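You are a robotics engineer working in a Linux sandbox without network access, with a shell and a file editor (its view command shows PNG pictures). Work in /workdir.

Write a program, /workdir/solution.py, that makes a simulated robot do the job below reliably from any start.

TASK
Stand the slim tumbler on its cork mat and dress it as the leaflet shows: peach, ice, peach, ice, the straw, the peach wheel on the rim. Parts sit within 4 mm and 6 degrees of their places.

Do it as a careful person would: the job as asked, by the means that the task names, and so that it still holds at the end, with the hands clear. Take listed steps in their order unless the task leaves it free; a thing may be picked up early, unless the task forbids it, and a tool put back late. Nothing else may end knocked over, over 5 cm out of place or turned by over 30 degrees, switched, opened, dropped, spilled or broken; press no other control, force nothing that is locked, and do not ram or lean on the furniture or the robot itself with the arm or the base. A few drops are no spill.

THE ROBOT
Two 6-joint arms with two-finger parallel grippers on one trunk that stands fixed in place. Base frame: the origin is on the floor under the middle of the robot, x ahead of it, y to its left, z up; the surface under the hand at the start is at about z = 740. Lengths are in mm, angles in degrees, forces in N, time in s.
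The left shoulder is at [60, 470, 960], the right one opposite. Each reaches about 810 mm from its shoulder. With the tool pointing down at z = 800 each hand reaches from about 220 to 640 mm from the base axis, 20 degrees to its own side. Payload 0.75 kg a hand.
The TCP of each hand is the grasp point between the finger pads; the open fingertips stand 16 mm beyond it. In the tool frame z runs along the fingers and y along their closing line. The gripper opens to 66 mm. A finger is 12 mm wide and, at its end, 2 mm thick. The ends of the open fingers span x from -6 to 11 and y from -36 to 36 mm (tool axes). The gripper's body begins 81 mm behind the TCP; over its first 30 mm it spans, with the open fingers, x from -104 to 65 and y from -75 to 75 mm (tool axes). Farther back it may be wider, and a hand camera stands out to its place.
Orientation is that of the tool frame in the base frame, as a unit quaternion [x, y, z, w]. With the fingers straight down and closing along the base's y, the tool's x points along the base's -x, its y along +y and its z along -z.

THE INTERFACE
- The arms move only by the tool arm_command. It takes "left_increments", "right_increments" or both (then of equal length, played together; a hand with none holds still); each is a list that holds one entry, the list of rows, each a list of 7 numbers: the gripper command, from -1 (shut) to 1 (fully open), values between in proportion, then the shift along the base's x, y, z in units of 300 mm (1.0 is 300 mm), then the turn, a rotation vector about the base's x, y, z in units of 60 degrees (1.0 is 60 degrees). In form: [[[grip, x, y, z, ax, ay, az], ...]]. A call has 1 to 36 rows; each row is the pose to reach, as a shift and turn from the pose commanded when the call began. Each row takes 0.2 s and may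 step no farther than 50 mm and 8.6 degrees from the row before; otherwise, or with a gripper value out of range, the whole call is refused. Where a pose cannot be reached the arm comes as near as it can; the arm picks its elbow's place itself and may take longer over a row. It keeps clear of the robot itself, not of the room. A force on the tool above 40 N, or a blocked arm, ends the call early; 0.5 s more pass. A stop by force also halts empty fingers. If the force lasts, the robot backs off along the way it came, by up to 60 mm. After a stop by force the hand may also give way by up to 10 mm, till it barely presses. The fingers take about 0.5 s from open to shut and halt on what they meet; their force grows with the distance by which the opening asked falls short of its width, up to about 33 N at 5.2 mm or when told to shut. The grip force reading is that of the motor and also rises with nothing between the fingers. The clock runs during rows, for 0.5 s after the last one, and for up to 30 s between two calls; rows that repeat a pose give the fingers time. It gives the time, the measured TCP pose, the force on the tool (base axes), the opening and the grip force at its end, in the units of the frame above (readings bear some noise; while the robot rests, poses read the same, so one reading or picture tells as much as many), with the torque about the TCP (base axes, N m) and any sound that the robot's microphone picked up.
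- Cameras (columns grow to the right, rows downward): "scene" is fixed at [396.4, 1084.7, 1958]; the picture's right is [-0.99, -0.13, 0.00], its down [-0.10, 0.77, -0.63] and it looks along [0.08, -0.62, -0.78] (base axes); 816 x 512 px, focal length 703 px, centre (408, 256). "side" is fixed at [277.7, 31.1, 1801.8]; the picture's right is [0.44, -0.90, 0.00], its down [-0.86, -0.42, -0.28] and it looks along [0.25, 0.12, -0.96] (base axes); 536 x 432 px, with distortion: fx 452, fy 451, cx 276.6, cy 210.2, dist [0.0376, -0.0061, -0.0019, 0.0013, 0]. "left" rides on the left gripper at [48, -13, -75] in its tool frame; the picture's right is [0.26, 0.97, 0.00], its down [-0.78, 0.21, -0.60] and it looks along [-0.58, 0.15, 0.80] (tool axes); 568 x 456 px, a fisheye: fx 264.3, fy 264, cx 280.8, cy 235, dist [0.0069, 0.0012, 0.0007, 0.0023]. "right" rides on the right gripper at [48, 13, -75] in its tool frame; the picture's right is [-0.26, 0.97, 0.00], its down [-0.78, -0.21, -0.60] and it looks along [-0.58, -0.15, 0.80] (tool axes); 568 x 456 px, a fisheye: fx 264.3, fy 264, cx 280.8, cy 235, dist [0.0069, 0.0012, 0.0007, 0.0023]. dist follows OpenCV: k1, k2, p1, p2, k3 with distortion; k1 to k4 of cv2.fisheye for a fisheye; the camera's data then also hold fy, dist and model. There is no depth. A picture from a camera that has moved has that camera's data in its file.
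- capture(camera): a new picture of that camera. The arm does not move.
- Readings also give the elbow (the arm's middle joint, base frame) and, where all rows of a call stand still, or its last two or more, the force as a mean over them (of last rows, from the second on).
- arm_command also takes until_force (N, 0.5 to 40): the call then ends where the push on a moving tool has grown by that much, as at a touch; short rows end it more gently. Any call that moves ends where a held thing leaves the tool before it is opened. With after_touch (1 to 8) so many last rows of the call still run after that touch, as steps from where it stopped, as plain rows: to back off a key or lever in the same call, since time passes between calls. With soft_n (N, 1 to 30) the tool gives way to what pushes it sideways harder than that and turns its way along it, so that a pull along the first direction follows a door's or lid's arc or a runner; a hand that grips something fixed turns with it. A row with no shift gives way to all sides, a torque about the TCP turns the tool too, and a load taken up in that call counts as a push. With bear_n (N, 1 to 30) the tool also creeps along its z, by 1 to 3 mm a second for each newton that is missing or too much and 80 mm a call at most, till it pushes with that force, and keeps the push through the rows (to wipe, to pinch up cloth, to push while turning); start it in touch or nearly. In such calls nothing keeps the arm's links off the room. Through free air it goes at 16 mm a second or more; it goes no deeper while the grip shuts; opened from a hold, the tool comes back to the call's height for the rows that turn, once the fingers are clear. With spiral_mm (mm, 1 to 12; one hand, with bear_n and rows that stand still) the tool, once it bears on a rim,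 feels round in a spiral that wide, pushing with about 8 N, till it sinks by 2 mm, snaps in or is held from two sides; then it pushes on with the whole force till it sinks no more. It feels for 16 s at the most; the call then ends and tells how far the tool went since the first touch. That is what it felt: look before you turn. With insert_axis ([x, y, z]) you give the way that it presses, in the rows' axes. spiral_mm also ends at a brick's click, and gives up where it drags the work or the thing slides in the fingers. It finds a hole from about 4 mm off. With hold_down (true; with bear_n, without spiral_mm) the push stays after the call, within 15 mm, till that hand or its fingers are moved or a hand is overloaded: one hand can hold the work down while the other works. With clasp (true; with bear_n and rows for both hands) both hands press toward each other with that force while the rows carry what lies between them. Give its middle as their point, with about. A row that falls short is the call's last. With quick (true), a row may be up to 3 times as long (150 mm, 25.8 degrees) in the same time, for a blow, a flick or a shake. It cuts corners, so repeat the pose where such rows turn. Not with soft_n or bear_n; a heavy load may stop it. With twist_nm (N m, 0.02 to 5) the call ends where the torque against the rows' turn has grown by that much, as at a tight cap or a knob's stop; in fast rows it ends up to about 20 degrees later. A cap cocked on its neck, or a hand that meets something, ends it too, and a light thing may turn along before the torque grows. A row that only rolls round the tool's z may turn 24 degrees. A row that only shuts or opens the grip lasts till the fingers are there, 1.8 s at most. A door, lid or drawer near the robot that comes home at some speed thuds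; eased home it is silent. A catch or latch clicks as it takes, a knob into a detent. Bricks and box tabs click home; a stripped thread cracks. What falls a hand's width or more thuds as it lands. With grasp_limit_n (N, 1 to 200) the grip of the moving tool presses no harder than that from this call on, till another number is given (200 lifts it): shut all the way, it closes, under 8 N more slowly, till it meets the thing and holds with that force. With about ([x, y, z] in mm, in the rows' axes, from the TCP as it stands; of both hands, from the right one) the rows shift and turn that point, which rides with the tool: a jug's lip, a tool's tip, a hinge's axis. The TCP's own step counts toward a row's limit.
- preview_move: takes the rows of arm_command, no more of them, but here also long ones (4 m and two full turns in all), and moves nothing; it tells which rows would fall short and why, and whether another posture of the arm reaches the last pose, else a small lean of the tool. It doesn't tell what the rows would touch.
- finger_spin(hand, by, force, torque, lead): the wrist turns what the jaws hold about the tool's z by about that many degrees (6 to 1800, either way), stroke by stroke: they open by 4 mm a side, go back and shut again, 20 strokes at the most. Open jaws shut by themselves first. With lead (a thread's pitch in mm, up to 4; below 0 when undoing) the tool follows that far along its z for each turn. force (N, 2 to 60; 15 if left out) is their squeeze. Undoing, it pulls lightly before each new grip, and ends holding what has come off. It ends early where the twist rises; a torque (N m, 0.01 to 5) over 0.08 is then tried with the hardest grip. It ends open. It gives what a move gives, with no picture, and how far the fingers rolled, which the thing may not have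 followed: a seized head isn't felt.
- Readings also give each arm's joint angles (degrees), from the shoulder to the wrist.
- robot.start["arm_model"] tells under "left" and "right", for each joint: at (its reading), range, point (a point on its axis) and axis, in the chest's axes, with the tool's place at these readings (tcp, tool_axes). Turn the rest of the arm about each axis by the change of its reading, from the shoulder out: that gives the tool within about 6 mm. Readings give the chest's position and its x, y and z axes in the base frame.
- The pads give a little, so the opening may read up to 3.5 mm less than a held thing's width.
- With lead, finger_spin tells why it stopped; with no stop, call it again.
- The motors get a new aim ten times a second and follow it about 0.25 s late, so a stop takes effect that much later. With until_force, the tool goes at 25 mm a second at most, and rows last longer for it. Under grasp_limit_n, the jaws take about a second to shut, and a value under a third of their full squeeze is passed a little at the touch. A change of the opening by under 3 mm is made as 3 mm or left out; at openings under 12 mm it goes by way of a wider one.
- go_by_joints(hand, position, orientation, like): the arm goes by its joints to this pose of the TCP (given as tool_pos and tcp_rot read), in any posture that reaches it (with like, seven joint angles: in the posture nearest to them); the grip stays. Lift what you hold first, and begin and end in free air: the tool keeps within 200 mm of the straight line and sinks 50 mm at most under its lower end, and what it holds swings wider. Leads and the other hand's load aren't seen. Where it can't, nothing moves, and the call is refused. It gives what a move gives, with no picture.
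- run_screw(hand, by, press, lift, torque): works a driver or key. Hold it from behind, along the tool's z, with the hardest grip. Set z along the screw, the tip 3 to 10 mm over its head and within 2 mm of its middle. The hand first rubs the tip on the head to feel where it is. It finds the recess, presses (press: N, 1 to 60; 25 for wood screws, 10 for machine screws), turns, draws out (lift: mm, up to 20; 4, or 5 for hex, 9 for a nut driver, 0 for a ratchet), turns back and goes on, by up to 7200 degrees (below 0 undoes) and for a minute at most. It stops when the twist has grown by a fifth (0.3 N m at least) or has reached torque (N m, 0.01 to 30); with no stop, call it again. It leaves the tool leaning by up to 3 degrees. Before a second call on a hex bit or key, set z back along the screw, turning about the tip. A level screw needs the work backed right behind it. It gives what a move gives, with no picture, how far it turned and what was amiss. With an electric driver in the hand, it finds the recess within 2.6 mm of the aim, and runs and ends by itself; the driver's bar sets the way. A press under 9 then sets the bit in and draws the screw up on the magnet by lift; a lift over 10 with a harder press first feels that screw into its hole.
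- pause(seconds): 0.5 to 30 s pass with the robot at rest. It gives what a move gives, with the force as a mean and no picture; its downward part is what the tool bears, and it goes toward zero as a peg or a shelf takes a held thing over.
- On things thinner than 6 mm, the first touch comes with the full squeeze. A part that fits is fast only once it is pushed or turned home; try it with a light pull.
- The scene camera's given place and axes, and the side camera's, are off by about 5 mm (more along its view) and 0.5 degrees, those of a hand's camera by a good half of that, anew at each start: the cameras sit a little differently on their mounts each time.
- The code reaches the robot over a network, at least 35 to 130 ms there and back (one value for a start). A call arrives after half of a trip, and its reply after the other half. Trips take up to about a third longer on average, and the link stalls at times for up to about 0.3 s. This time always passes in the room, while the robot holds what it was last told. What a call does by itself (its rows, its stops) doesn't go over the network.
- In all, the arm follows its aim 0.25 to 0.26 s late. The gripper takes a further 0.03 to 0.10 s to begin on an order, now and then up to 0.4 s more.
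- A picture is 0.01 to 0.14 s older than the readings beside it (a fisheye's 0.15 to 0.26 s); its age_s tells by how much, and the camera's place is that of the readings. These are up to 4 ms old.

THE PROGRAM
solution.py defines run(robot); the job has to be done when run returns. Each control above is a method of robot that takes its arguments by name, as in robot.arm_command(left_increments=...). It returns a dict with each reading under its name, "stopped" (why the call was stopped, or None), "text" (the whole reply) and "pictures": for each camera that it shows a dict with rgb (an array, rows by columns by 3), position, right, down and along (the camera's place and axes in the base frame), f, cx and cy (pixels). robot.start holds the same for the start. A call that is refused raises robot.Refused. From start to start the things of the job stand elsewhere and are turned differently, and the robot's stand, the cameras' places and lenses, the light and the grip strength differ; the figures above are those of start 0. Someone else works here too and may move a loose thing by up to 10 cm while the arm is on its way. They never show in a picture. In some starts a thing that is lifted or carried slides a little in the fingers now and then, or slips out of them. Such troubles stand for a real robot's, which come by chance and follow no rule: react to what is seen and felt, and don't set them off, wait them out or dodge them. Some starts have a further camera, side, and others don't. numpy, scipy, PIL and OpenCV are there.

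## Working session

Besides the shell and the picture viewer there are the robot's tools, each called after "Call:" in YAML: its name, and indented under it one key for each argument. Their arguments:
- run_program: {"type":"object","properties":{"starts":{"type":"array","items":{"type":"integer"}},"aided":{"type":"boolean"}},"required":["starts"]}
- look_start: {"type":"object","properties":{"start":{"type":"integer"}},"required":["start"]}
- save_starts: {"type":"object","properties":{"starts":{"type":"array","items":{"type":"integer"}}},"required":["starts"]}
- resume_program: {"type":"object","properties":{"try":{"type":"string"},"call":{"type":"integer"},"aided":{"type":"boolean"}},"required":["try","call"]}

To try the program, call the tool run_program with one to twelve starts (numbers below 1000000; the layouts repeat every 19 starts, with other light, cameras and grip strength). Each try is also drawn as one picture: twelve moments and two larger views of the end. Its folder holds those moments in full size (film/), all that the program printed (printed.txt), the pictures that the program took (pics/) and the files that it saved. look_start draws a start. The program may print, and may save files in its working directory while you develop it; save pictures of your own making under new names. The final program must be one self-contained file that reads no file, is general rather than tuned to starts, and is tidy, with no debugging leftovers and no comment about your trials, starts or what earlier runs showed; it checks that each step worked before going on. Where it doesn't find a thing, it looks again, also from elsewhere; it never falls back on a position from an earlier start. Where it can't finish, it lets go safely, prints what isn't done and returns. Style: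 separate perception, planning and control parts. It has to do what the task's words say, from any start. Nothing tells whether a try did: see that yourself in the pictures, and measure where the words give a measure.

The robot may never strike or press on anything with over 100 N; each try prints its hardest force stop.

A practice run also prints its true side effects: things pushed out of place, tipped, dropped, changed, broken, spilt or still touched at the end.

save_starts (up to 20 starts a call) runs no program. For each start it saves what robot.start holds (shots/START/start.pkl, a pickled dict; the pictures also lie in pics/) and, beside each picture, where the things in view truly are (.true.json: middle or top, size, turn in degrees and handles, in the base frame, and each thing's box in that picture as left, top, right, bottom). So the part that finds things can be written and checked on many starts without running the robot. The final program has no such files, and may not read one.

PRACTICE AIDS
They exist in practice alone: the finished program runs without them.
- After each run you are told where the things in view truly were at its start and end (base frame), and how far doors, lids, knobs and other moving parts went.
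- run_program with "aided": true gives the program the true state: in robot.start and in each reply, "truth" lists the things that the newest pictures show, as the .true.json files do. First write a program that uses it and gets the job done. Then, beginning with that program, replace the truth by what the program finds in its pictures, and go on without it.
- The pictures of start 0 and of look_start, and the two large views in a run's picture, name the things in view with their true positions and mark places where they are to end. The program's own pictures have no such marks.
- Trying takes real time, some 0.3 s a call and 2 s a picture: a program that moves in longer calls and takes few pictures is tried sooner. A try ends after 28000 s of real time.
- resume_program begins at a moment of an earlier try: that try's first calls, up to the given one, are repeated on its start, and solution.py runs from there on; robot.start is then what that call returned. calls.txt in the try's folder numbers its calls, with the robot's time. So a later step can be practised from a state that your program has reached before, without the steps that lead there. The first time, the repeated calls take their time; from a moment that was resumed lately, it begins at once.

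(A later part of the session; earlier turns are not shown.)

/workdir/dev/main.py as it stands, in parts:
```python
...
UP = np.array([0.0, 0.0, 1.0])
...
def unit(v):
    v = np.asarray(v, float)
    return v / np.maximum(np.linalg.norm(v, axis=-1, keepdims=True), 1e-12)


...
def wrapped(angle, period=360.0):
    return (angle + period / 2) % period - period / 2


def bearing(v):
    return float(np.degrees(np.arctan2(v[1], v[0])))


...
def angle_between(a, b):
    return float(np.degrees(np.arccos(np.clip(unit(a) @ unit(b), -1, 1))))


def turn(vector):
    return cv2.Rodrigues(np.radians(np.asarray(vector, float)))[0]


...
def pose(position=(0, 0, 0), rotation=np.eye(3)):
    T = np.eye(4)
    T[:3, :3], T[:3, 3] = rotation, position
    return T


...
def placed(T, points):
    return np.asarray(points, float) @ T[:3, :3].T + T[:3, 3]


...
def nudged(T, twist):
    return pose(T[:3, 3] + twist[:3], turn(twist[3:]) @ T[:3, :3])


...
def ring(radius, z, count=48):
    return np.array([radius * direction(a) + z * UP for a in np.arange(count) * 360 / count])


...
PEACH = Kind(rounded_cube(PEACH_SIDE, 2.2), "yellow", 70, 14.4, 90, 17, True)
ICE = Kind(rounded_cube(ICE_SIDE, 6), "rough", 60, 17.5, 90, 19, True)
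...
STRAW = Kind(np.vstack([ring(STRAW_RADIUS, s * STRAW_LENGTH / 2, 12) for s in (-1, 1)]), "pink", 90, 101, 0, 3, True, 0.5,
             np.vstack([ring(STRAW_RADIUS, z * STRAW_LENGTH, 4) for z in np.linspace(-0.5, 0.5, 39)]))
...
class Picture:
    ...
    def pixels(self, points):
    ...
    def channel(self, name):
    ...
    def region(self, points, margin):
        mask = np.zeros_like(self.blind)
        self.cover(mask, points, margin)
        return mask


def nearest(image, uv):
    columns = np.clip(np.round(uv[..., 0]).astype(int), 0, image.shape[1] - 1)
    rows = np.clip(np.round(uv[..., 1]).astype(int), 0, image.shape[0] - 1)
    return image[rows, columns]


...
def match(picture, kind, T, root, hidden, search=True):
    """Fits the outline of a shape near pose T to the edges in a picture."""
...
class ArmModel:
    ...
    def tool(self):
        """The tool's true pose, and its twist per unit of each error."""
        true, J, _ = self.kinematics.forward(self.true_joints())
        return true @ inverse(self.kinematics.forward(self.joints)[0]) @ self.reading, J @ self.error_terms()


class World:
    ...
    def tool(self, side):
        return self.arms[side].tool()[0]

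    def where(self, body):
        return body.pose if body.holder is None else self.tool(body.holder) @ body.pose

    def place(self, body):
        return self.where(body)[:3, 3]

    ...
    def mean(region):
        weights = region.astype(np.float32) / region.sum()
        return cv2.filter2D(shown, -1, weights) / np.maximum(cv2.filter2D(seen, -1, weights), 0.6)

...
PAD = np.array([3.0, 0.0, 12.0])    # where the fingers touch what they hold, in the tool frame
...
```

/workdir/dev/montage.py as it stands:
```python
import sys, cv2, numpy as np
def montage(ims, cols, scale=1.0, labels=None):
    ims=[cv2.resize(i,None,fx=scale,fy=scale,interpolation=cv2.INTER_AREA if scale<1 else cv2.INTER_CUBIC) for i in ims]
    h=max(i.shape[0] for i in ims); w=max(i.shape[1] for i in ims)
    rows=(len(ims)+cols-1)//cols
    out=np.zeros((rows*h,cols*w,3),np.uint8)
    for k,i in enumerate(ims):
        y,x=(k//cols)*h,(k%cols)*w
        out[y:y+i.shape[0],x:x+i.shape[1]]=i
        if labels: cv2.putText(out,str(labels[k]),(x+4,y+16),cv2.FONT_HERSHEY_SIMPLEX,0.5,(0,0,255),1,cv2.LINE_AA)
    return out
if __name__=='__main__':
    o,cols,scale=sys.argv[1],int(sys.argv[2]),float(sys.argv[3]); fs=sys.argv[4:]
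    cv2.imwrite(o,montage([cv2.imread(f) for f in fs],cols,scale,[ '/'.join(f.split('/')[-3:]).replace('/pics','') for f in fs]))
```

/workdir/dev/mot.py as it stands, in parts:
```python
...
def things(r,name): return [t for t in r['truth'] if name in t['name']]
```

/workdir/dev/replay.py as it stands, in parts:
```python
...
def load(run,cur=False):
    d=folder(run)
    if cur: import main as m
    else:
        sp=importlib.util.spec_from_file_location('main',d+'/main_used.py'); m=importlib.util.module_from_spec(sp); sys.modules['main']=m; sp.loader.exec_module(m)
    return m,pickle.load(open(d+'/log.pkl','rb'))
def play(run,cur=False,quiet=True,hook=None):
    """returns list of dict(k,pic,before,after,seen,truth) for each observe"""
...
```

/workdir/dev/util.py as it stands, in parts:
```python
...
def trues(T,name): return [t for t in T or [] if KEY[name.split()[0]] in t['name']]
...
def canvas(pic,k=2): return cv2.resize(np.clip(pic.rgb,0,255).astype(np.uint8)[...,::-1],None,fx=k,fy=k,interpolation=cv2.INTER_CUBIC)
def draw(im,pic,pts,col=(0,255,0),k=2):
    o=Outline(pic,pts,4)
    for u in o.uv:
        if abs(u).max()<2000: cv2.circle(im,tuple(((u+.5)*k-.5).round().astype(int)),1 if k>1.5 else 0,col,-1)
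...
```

View /workdir/tmp/a.png

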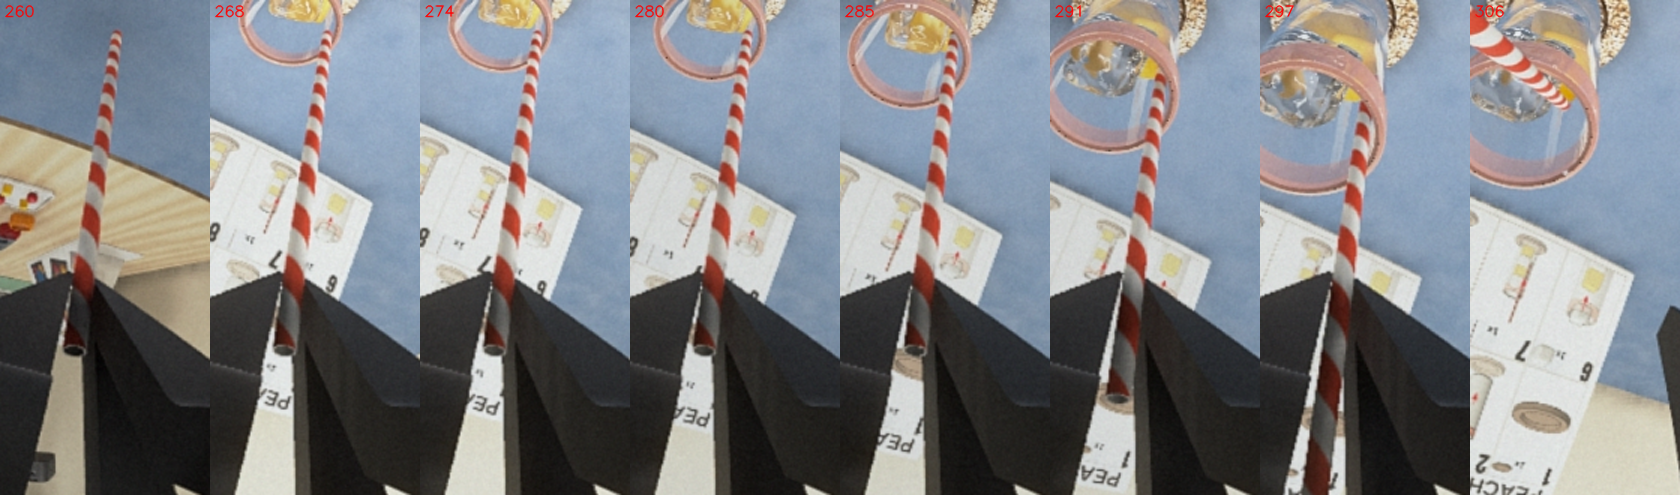

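```bash
cd /workdir/dev && cat > t6.py <<'EOF'
from replay import *
from util import *
from dataclasses import replace
m,S,log=play(12)
by={s['k']:s for s in S}
def change(pic,old,g,g0,sig=1.3):
    pts=np.vstack([ring(r,-120,8) for r in (10,26)])
    A=cv2.estimateAffine2D(old.pixels(pts+g0).astype(np.float32),pic.pixels(pts+g).astype(np.float32),method=cv2.LMEDS)[0]
    w=cv2.warpAffine(old.rgb,A,pic.rgb.shape[1::-1])
    d=cv2.GaussianBlur(pic.rgb-w,(0,0),sig)
    return np.minimum(np.linalg.norm(d,axis=2),60)
ims=[]
for a,b,kind,lev in ((87,128,ICE,-102),(128,172,PEACH,-72),(172,212,ICE,-41)):
    pic,old=by[b]['pic'],by[a]['pic']; W=by[b]['after']; g=W.place(W.things['glass']); W0=by[a]['after']; g0=W0.place(W0.things['glass'])
    pic.channels['change']=c=change(pic,old,g,g0)
    k=replace(kind,channel='change',level=35)
    hidden=pic.blind|1-pic.region(g+ring(25,-18),0)
    root=np.diag([4,4,1,6,6,8.]); best=None
    for yaw in (0,22.5,45,67.5):
        T=pose(g+lev*UP,turn(yaw*UP)); f=match(pic,k,T,root,hidden); sc=f.support*f.contrast
        R=nudged(T,root@f.values); print(b,yaw,round(f.support,2),round(f.contrast,2),R[:3,3]-g,round(wrapped(bearing(R[:3,0]),90)),round(angle_between(R[:3,2],UP)))
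        if best is None or sc>best[0]: best=(sc,R)
    u=pic.pixels(g-60*UP).round().astype(int)
    for im in (canvas(pic,3),cv2.resize(np.repeat((c*4).astype(np.uint8)[...,None],3,2),None,fx=3,fy=3)):
        draw(im,pic,placed(best[1],k.shape),(0,255,0),3); ims.append(im[(u[1]-45)*3:(u[1]+45)*3,(u[0]-45)*3:(u[0]+45)*3])
cv2.imwrite('/workdir/tmp/a.png',montage(ims,6,1))
# stripes
for k in (258,260,262,268,274,280,285,291,297):
    s=by[k]; W=s['after']; T=W.where(W.things['straw']); pic=s['pic']
    z=np.arange(20,78,0.5); uv=pic.pixels(placed(T,z[:,None]*UP*np.sign(T[2,2])))
    v=map_coordinates(pic.channel('pink')/(pic.rgb[...,0]+10),[uv[:,1],uv[:,0]],order=1); v-=v.mean()
    Ps=np.arange(15,25,0.1); sp=[abs((v*np.exp(2j*np.pi*z/P)).mean()) for P in Ps]; P=Ps[np.argmax(sp)]
    c=(v*np.exp(2j*np.pi*z/19.)).mean()
    print(k,round(P,1),round(max(sp),2),round(abs(c),2),round(np.angle(c)*19/2/np.pi,1))
EOF
python t6.py
```

```text
128 0 0.78 0.58 [  -2.16   -4.89 -102.15] -18 9
128 22.5 0.4 0.33 [   0.59   -4.24 -102.17] 17 1
128 45 0.76 0.55 [  -1.67   -3.72 -102.08] -21 4
128 67.5 0.74 0.55 [  -2.09   -3.26 -102.09] -20 4
172 0 0.91 0.64 [  1.96   7.39 -71.82] -5 12
172 22.5 0.94 0.65 [  1.92   7.38 -71.81] -5 12
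172 45 0.89 0.69 [  1.99   7.37 -71.82] -7 12
172 67.5 0.92 0.67 [  2.     7.41 -71.8 ] -7 12
212 0 0.51 0.3 [ -5.56   0.25 -40.59] 5 1
212 22.5 0.55 0.32 [ -5.37   0.72 -40.59] 7 7
212 45 0.41 0.36 [ -3.67   1.43 -41.14] 23 9
212 67.5 0.55 0.28 [ -5.29   0.02 -40.57] -3 3
258 21.2 0.17 0.14 -1.9
260 21.2 0.17 0.14 -2.4
262 21.1 0.15 0.13 -2.8
268 21.2 0.15 0.13 -2.9
274 21.2 0.15 0.13 -3.0
280 21.2 0.15 0.13 -3.2
285 21.2 0.16 0.13 -3.4
291 19.3 0.15 0.15 -9.2
297 20.2 0.16 0.15 5.5
```

View /workdir/tmp/a.png

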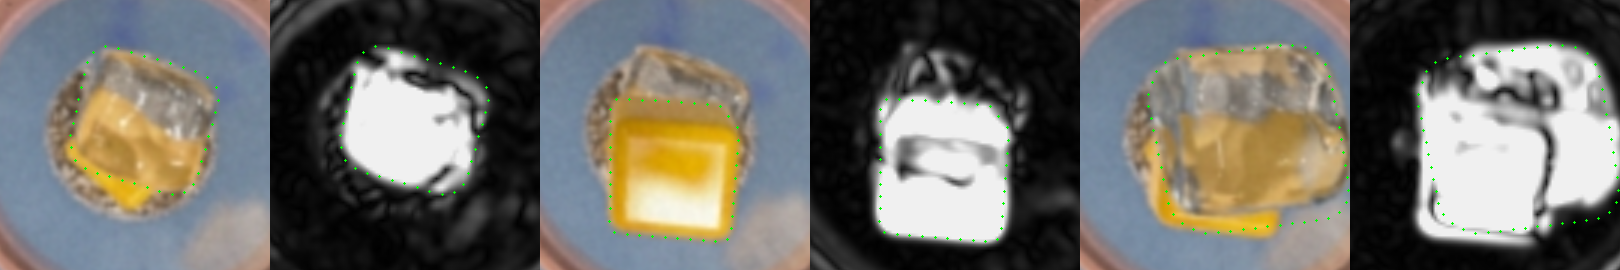

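```bash
cd /workdir/dev && cat > t7.py <<'EOF'
from replay import *
from util import *
m,S,log=play(12)
for s in S:
    W=s['after']; st=W.things['straw']; pic=s['pic']
    if st.pose is None or not s['seen'].get('straw') or pic.camera=='scene': continue
    T=W.where(st); tt=trues(s['truth'],'straw')
    def corr(T,P,z):
        d=pic.eye-T[:3,3]; n=unit(d-(d@T[:3,2])*T[:3,2]); uv=pic.pixels(placed(T,z[:,None]*UP)+3*n)
        ok=nearest(pic.blind,uv)==0
        if ok.sum()<40: return 0
        v=map_coordinates(pic.channel('pink')/(pic.rgb[...,0]+10),[uv[ok,1],uv[ok,0]],order=1); v-=v.mean()
        return (v*np.exp(2j*np.pi*z[ok]/P)).mean()
    if st.holder!='left':
        z=np.arange(-50,92,.5); Ps=np.arange(17,23,0.05); sp=[abs(corr(T,P,z)) for P in Ps]
        print(s['k'],pic.camera,st.holder,'P',round(Ps[np.argmax(sp)],2),round(max(sp),2))
    else:
        z=np.arange(-90,75,.5); pad=placed(W.tool('left'),PAD); ax=unit(np.cross(pic.eye-pad,T[:3,2])); o=''
        for P in (19,19.5,20):
            A=np.arange(-5,5,0.1); Ts=[pose(pad)@pose(rotation=turn(a*ax))@pose(-pad)@T for a in A]; c=[corr(t,P,z) for t in Ts]; i=np.argmax(np.abs(c))
            o+=f' | P{P} a {A[i]:.1f} {abs(c[i]):.3f} ph {np.angle(c[i])*P/2/np.pi:.1f} c {(Ts[i][:3,3]-tt[0]["centre"]).round(1)}'
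        print(s['k'],(T[:3,3]-tt[0]['centre']).round(1),tt[0]['tilt'],o)
EOF
python t7.py
```

```text
217 right None P 18.5 0.15
219 right None P 17.9 0.15
222 right None P 19.0 0.15
226 right None P 18.85 0.13
235 right right P 18.2 0.16
237 left right P 20.7 0.06
239 left right P 20.75 0.09
245 left right P 20.65 0.12
251 left right P 20.65 0.14
258 [ 6.6 -9.9 -1.3] 25  | P19 a 1.7 0.133 ph 2.1 c [ 6.2 -7.7 -2.3] | P19.5 a 1.2 0.137 ph 0.7 c [ 6.3 -8.4 -2.1] | P20 a 0.8 0.138 ph -0.5 c [ 6.4 -8.9 -1.8]
260 [  6.2 -10.   -1.2] 25  | P19 a 1.7 0.134 ph 1.4 c [ 5.8 -7.8 -2.2] | P19.5 a 1.2 0.138 ph 0.0 c [ 5.9 -8.4 -1.9] | P20 a 0.7 0.138 ph -1.4 c [ 6.1 -9.1 -1.6]
262 [11.3 -2.  -2.7] 2  | P19 a 1.6 0.129 ph 0.8 c [ 9.  -2.4 -2.7] | P19.5 a 1.1 0.132 ph -0.6 c [ 9.7 -2.3 -2.7] | P20 a 0.7 0.133 ph -1.8 c [10.3 -2.2 -2.7]
268 [11.7 -1.9 -3.2] 1  | P19 a 1.6 0.131 ph 0.6 c [ 9.4 -2.3 -3.2] | P19.5 a 1.2 0.134 ph -0.5 c [10.  -2.2 -3.2] | P20 a 0.7 0.134 ph -2.0 c [10.7 -2.  -3.2]
274 [11.4 -2.3 -2.5] 1  | P19 a 1.7 0.129 ph 0.6 c [ 8.9 -2.7 -2.5] | P19.5 a 1.2 0.133 ph -0.8 c [ 9.6 -2.6 -2.5] | P20 a 0.8 0.133 ph -2.0 c [10.2 -2.5 -2.5]
280 [11.8 -2.2 -3.1] 1  | P19 a 1.6 0.131 ph 0.2 c [ 9.5 -2.6 -3.1] | P19.5 a 1.2 0.134 ph -0.9 c [10.1 -2.5 -3.1] | P20 a 0.7 0.134 ph -2.4 c [10.8 -2.4 -3.1]
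285 [11.6 -1.6 -3.1] 1  | P19 a 1.5 0.125 ph 0.0 c [ 9.4 -1.9 -3.1] | P19.5 a 1.1 0.128 ph -1.1 c [10.  -1.8 -3.1] | P20 a 0.5 0.129 ph -2.8 c [10.9 -1.7 -3.1]
291 [  8.4  -2.1 -15.4] 2  | P19 a -1.3 0.109 ph -7.1 c [ 10.3  -1.8 -15.4] | P19.5 a -1.9 0.112 ph -9.0 c [ 11.1  -1.7 -15.3] | P20 a -2.5 0.117 ph 9.0 c [ 12.   -1.5 -15.3]
297 [  9.6  -2.3 -47.9] 2  | P19 a -1.3 0.077 ph 7.2 c [ 11.5  -2.  -47.8] | P19.5 a -2.1 0.083 ph 5.4 c [ 12.7  -1.8 -47.8] | P20 a -2.5 0.088 ph 4.3 c [ 13.2  -1.7 -47.8]
```

```bash
cd /workdir/dev && cat > t7.py <<'EOF'
from replay import *
from util import *
m,S,log=play(12)
ims=[]
for s in S:
    W=s['after']; st=W.things['straw']; pic=s['pic']
    if s['k'] not in (260,268,274,280): continue
    T=W.where(st); tt=trues(s['truth'],'straw'); ge=W.place(W.things['glass'])-80*UP-trues(s['truth'],'glass')[0]['centre']
    def prof(T,z):
        d=pic.eye-T[:3,3]; n=unit(d-(d@T[:3,2])*T[:3,2]); uv=pic.pixels(placed(T,z[:,None]*UP)+3*n)
        return map_coordinates(pic.channel('pink')/(pic.rgb[...,0]+10),[uv[:,1],uv[:,0]],order=1),uv
    z=np.arange(-88,72,.5); pad=placed(W.tool('left'),PAD); ax=unit(np.cross(pic.eye-pad,T[:3,2])); o=''
    for P in (18,19,20):
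        A=np.arange(-5,5,0.1); Ts=[pose(pad)@pose(rotation=turn(a*ax))@pose(-pad)@T for a in A]
        c=[((lambda v:v-v.mean())(prof(t,z)[0])*np.exp(2j*np.pi*z/P)).mean() for t in Ts]; i=np.argmax(np.abs(c))
        o+=f' | P{P} a {A[i]:.1f} {abs(c[i]):.3f} c {(Ts[i][:3,3]-tt[0]["centre"]-ge).round(1)}'
        if s['k']==260:
            im=canvas(pic,6); draw(im,pic,placed(Ts[i],STRAW.shape),(0,255,0),6); u=pic.pixels(placed(T,-80*UP)).astype(int)*6
            ims.append(im[max(u[1]-110,0):u[1]+200,u[0]-100:u[0]+100])
    print(s['k'],(T[:3,3]-tt[0]['centre']-ge).round(1),o)
cv2.imwrite('/workdir/tmp/a.png',montage(ims,3,1,[18,19,20]))
EOF
python t7.py
```

```text
260 [-0.3 -7.1 -2.6]  | P18 a 2.7 0.127 c [-0.9 -3.5 -4.2] | P19 a 1.7 0.137 c [-0.7 -4.8 -3.6] | P20 a 0.7 0.140 c [-0.5 -6.1 -3. ]
268 [ 5.2  1.1 -4.7]  | P18 a 2.6 0.123 c [ 1.4  0.5 -4.6] | P19 a 1.6 0.134 c [ 2.9  0.7 -4.7] | P20 a 0.6 0.137 c [ 4.3  1.  -4.7]
274 [ 4.8  0.7 -4. ]  | P18 a 2.7 0.121 c [ 0.9  0.  -3.9] | P19 a 1.7 0.132 c [ 2.4  0.3 -3.9] | P20 a 0.7 0.136 c [ 3.8  0.5 -4. ]
280 [ 5.3  0.8 -4.6]  | P18 a 2.6 0.121 c [ 1.5  0.2 -4.5] | P19 a 1.7 0.133 c [ 2.8  0.4 -4.6] | P20 a 0.6 0.137 c [ 4.4  0.6 -4.6]
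```

View /workdir/tmp/a.png

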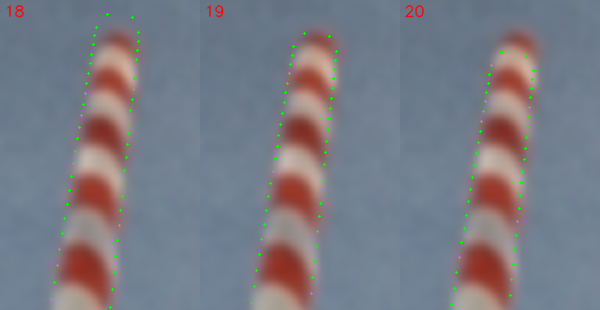

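```bash
cd /workdir/dev && cat > t8.py <<'EOF'
from replay import *
from util import *
m,S,log=play(12)
ims=[]
for s in S:
    W=s['after']; st=W.things['straw']; pic=s['pic']
    if s['k'] in (239,245,251,260,280):
        T=W.where(st); im=canvas(pic,3); 
        for p in pic.pixels(placed(T,ring(3,95,16))): cv2.circle(im,tuple(((p+.5)*3-.5).round().astype(int)),1,(0,255,0),-1)
        u=pic.pixels(placed(T,88*UP)).astype(int)*3
        ims.append((255*(im[max(u[1]-130,0):u[1]+130,u[0]-100:u[0]+100]/255.)**0.6).astype(np.uint8))
    g=W.things['glass']
    if s['k'] in (120,163,207,262,268,274,280,285): 
        ge=W.place(g)-80*UP-trues(s['truth'],'glass')[0]['centre']; L=W.load('left'); tt=trues(s['truth'],L.name)
        print(s['k'],L.name,min([(W.place(L)-t['centre']-ge) for t in tt],key=length).round(1),'ge',ge.round(1),[t['foot_top_z'] for t in tt][-1:],trues(s['truth'],'glass')[0]['foot_top_z'])
cv2.imwrite('/workdir/tmp/a.png',montage(ims,5,1))
EOF
python t8.py
```

```text
120 ice 1 [ 1.1 -0.1 -3.2] ge [ 5.7 -2.6  0.8] [[892.0, 929.0]] [745.0, 905.0]
163 peach 2 [ 0.4  0.  -0.3] ge [ 5.7 -2.6  1.4] [[759.0, 788.0]] [745.0, 905.0]
207 ice 2 [ 2.3  1.2 -2.5] ge [ 5.7 -3.5  1.5] [[783.0, 823.0]] [745.0, 905.0]
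262 straw [ 4.8  1.  -4.1] ge [ 6.5 -3.   1.4] [[934.0, 1124.0]] [745.0, 905.0]
268 straw [ 5.2  1.1 -4.7] ge [ 6.5 -3.   1.5] [[920.0, 1110.0]] [745.0, 905.0]
274 straw [ 4.8  0.7 -4. ] ge [ 6.5 -3.   1.5] [[916.0, 1106.0]] [745.0, 905.0]
280 straw [ 5.3  0.8 -4.6] ge [ 6.6 -3.   1.5] [[896.0, 1087.0]] [745.0, 905.0]
285 straw [ 5.1  1.4 -4.5] ge [ 6.5 -3.   1.5] [[868.0, 1058.0]] [745.0, 905.0]
```

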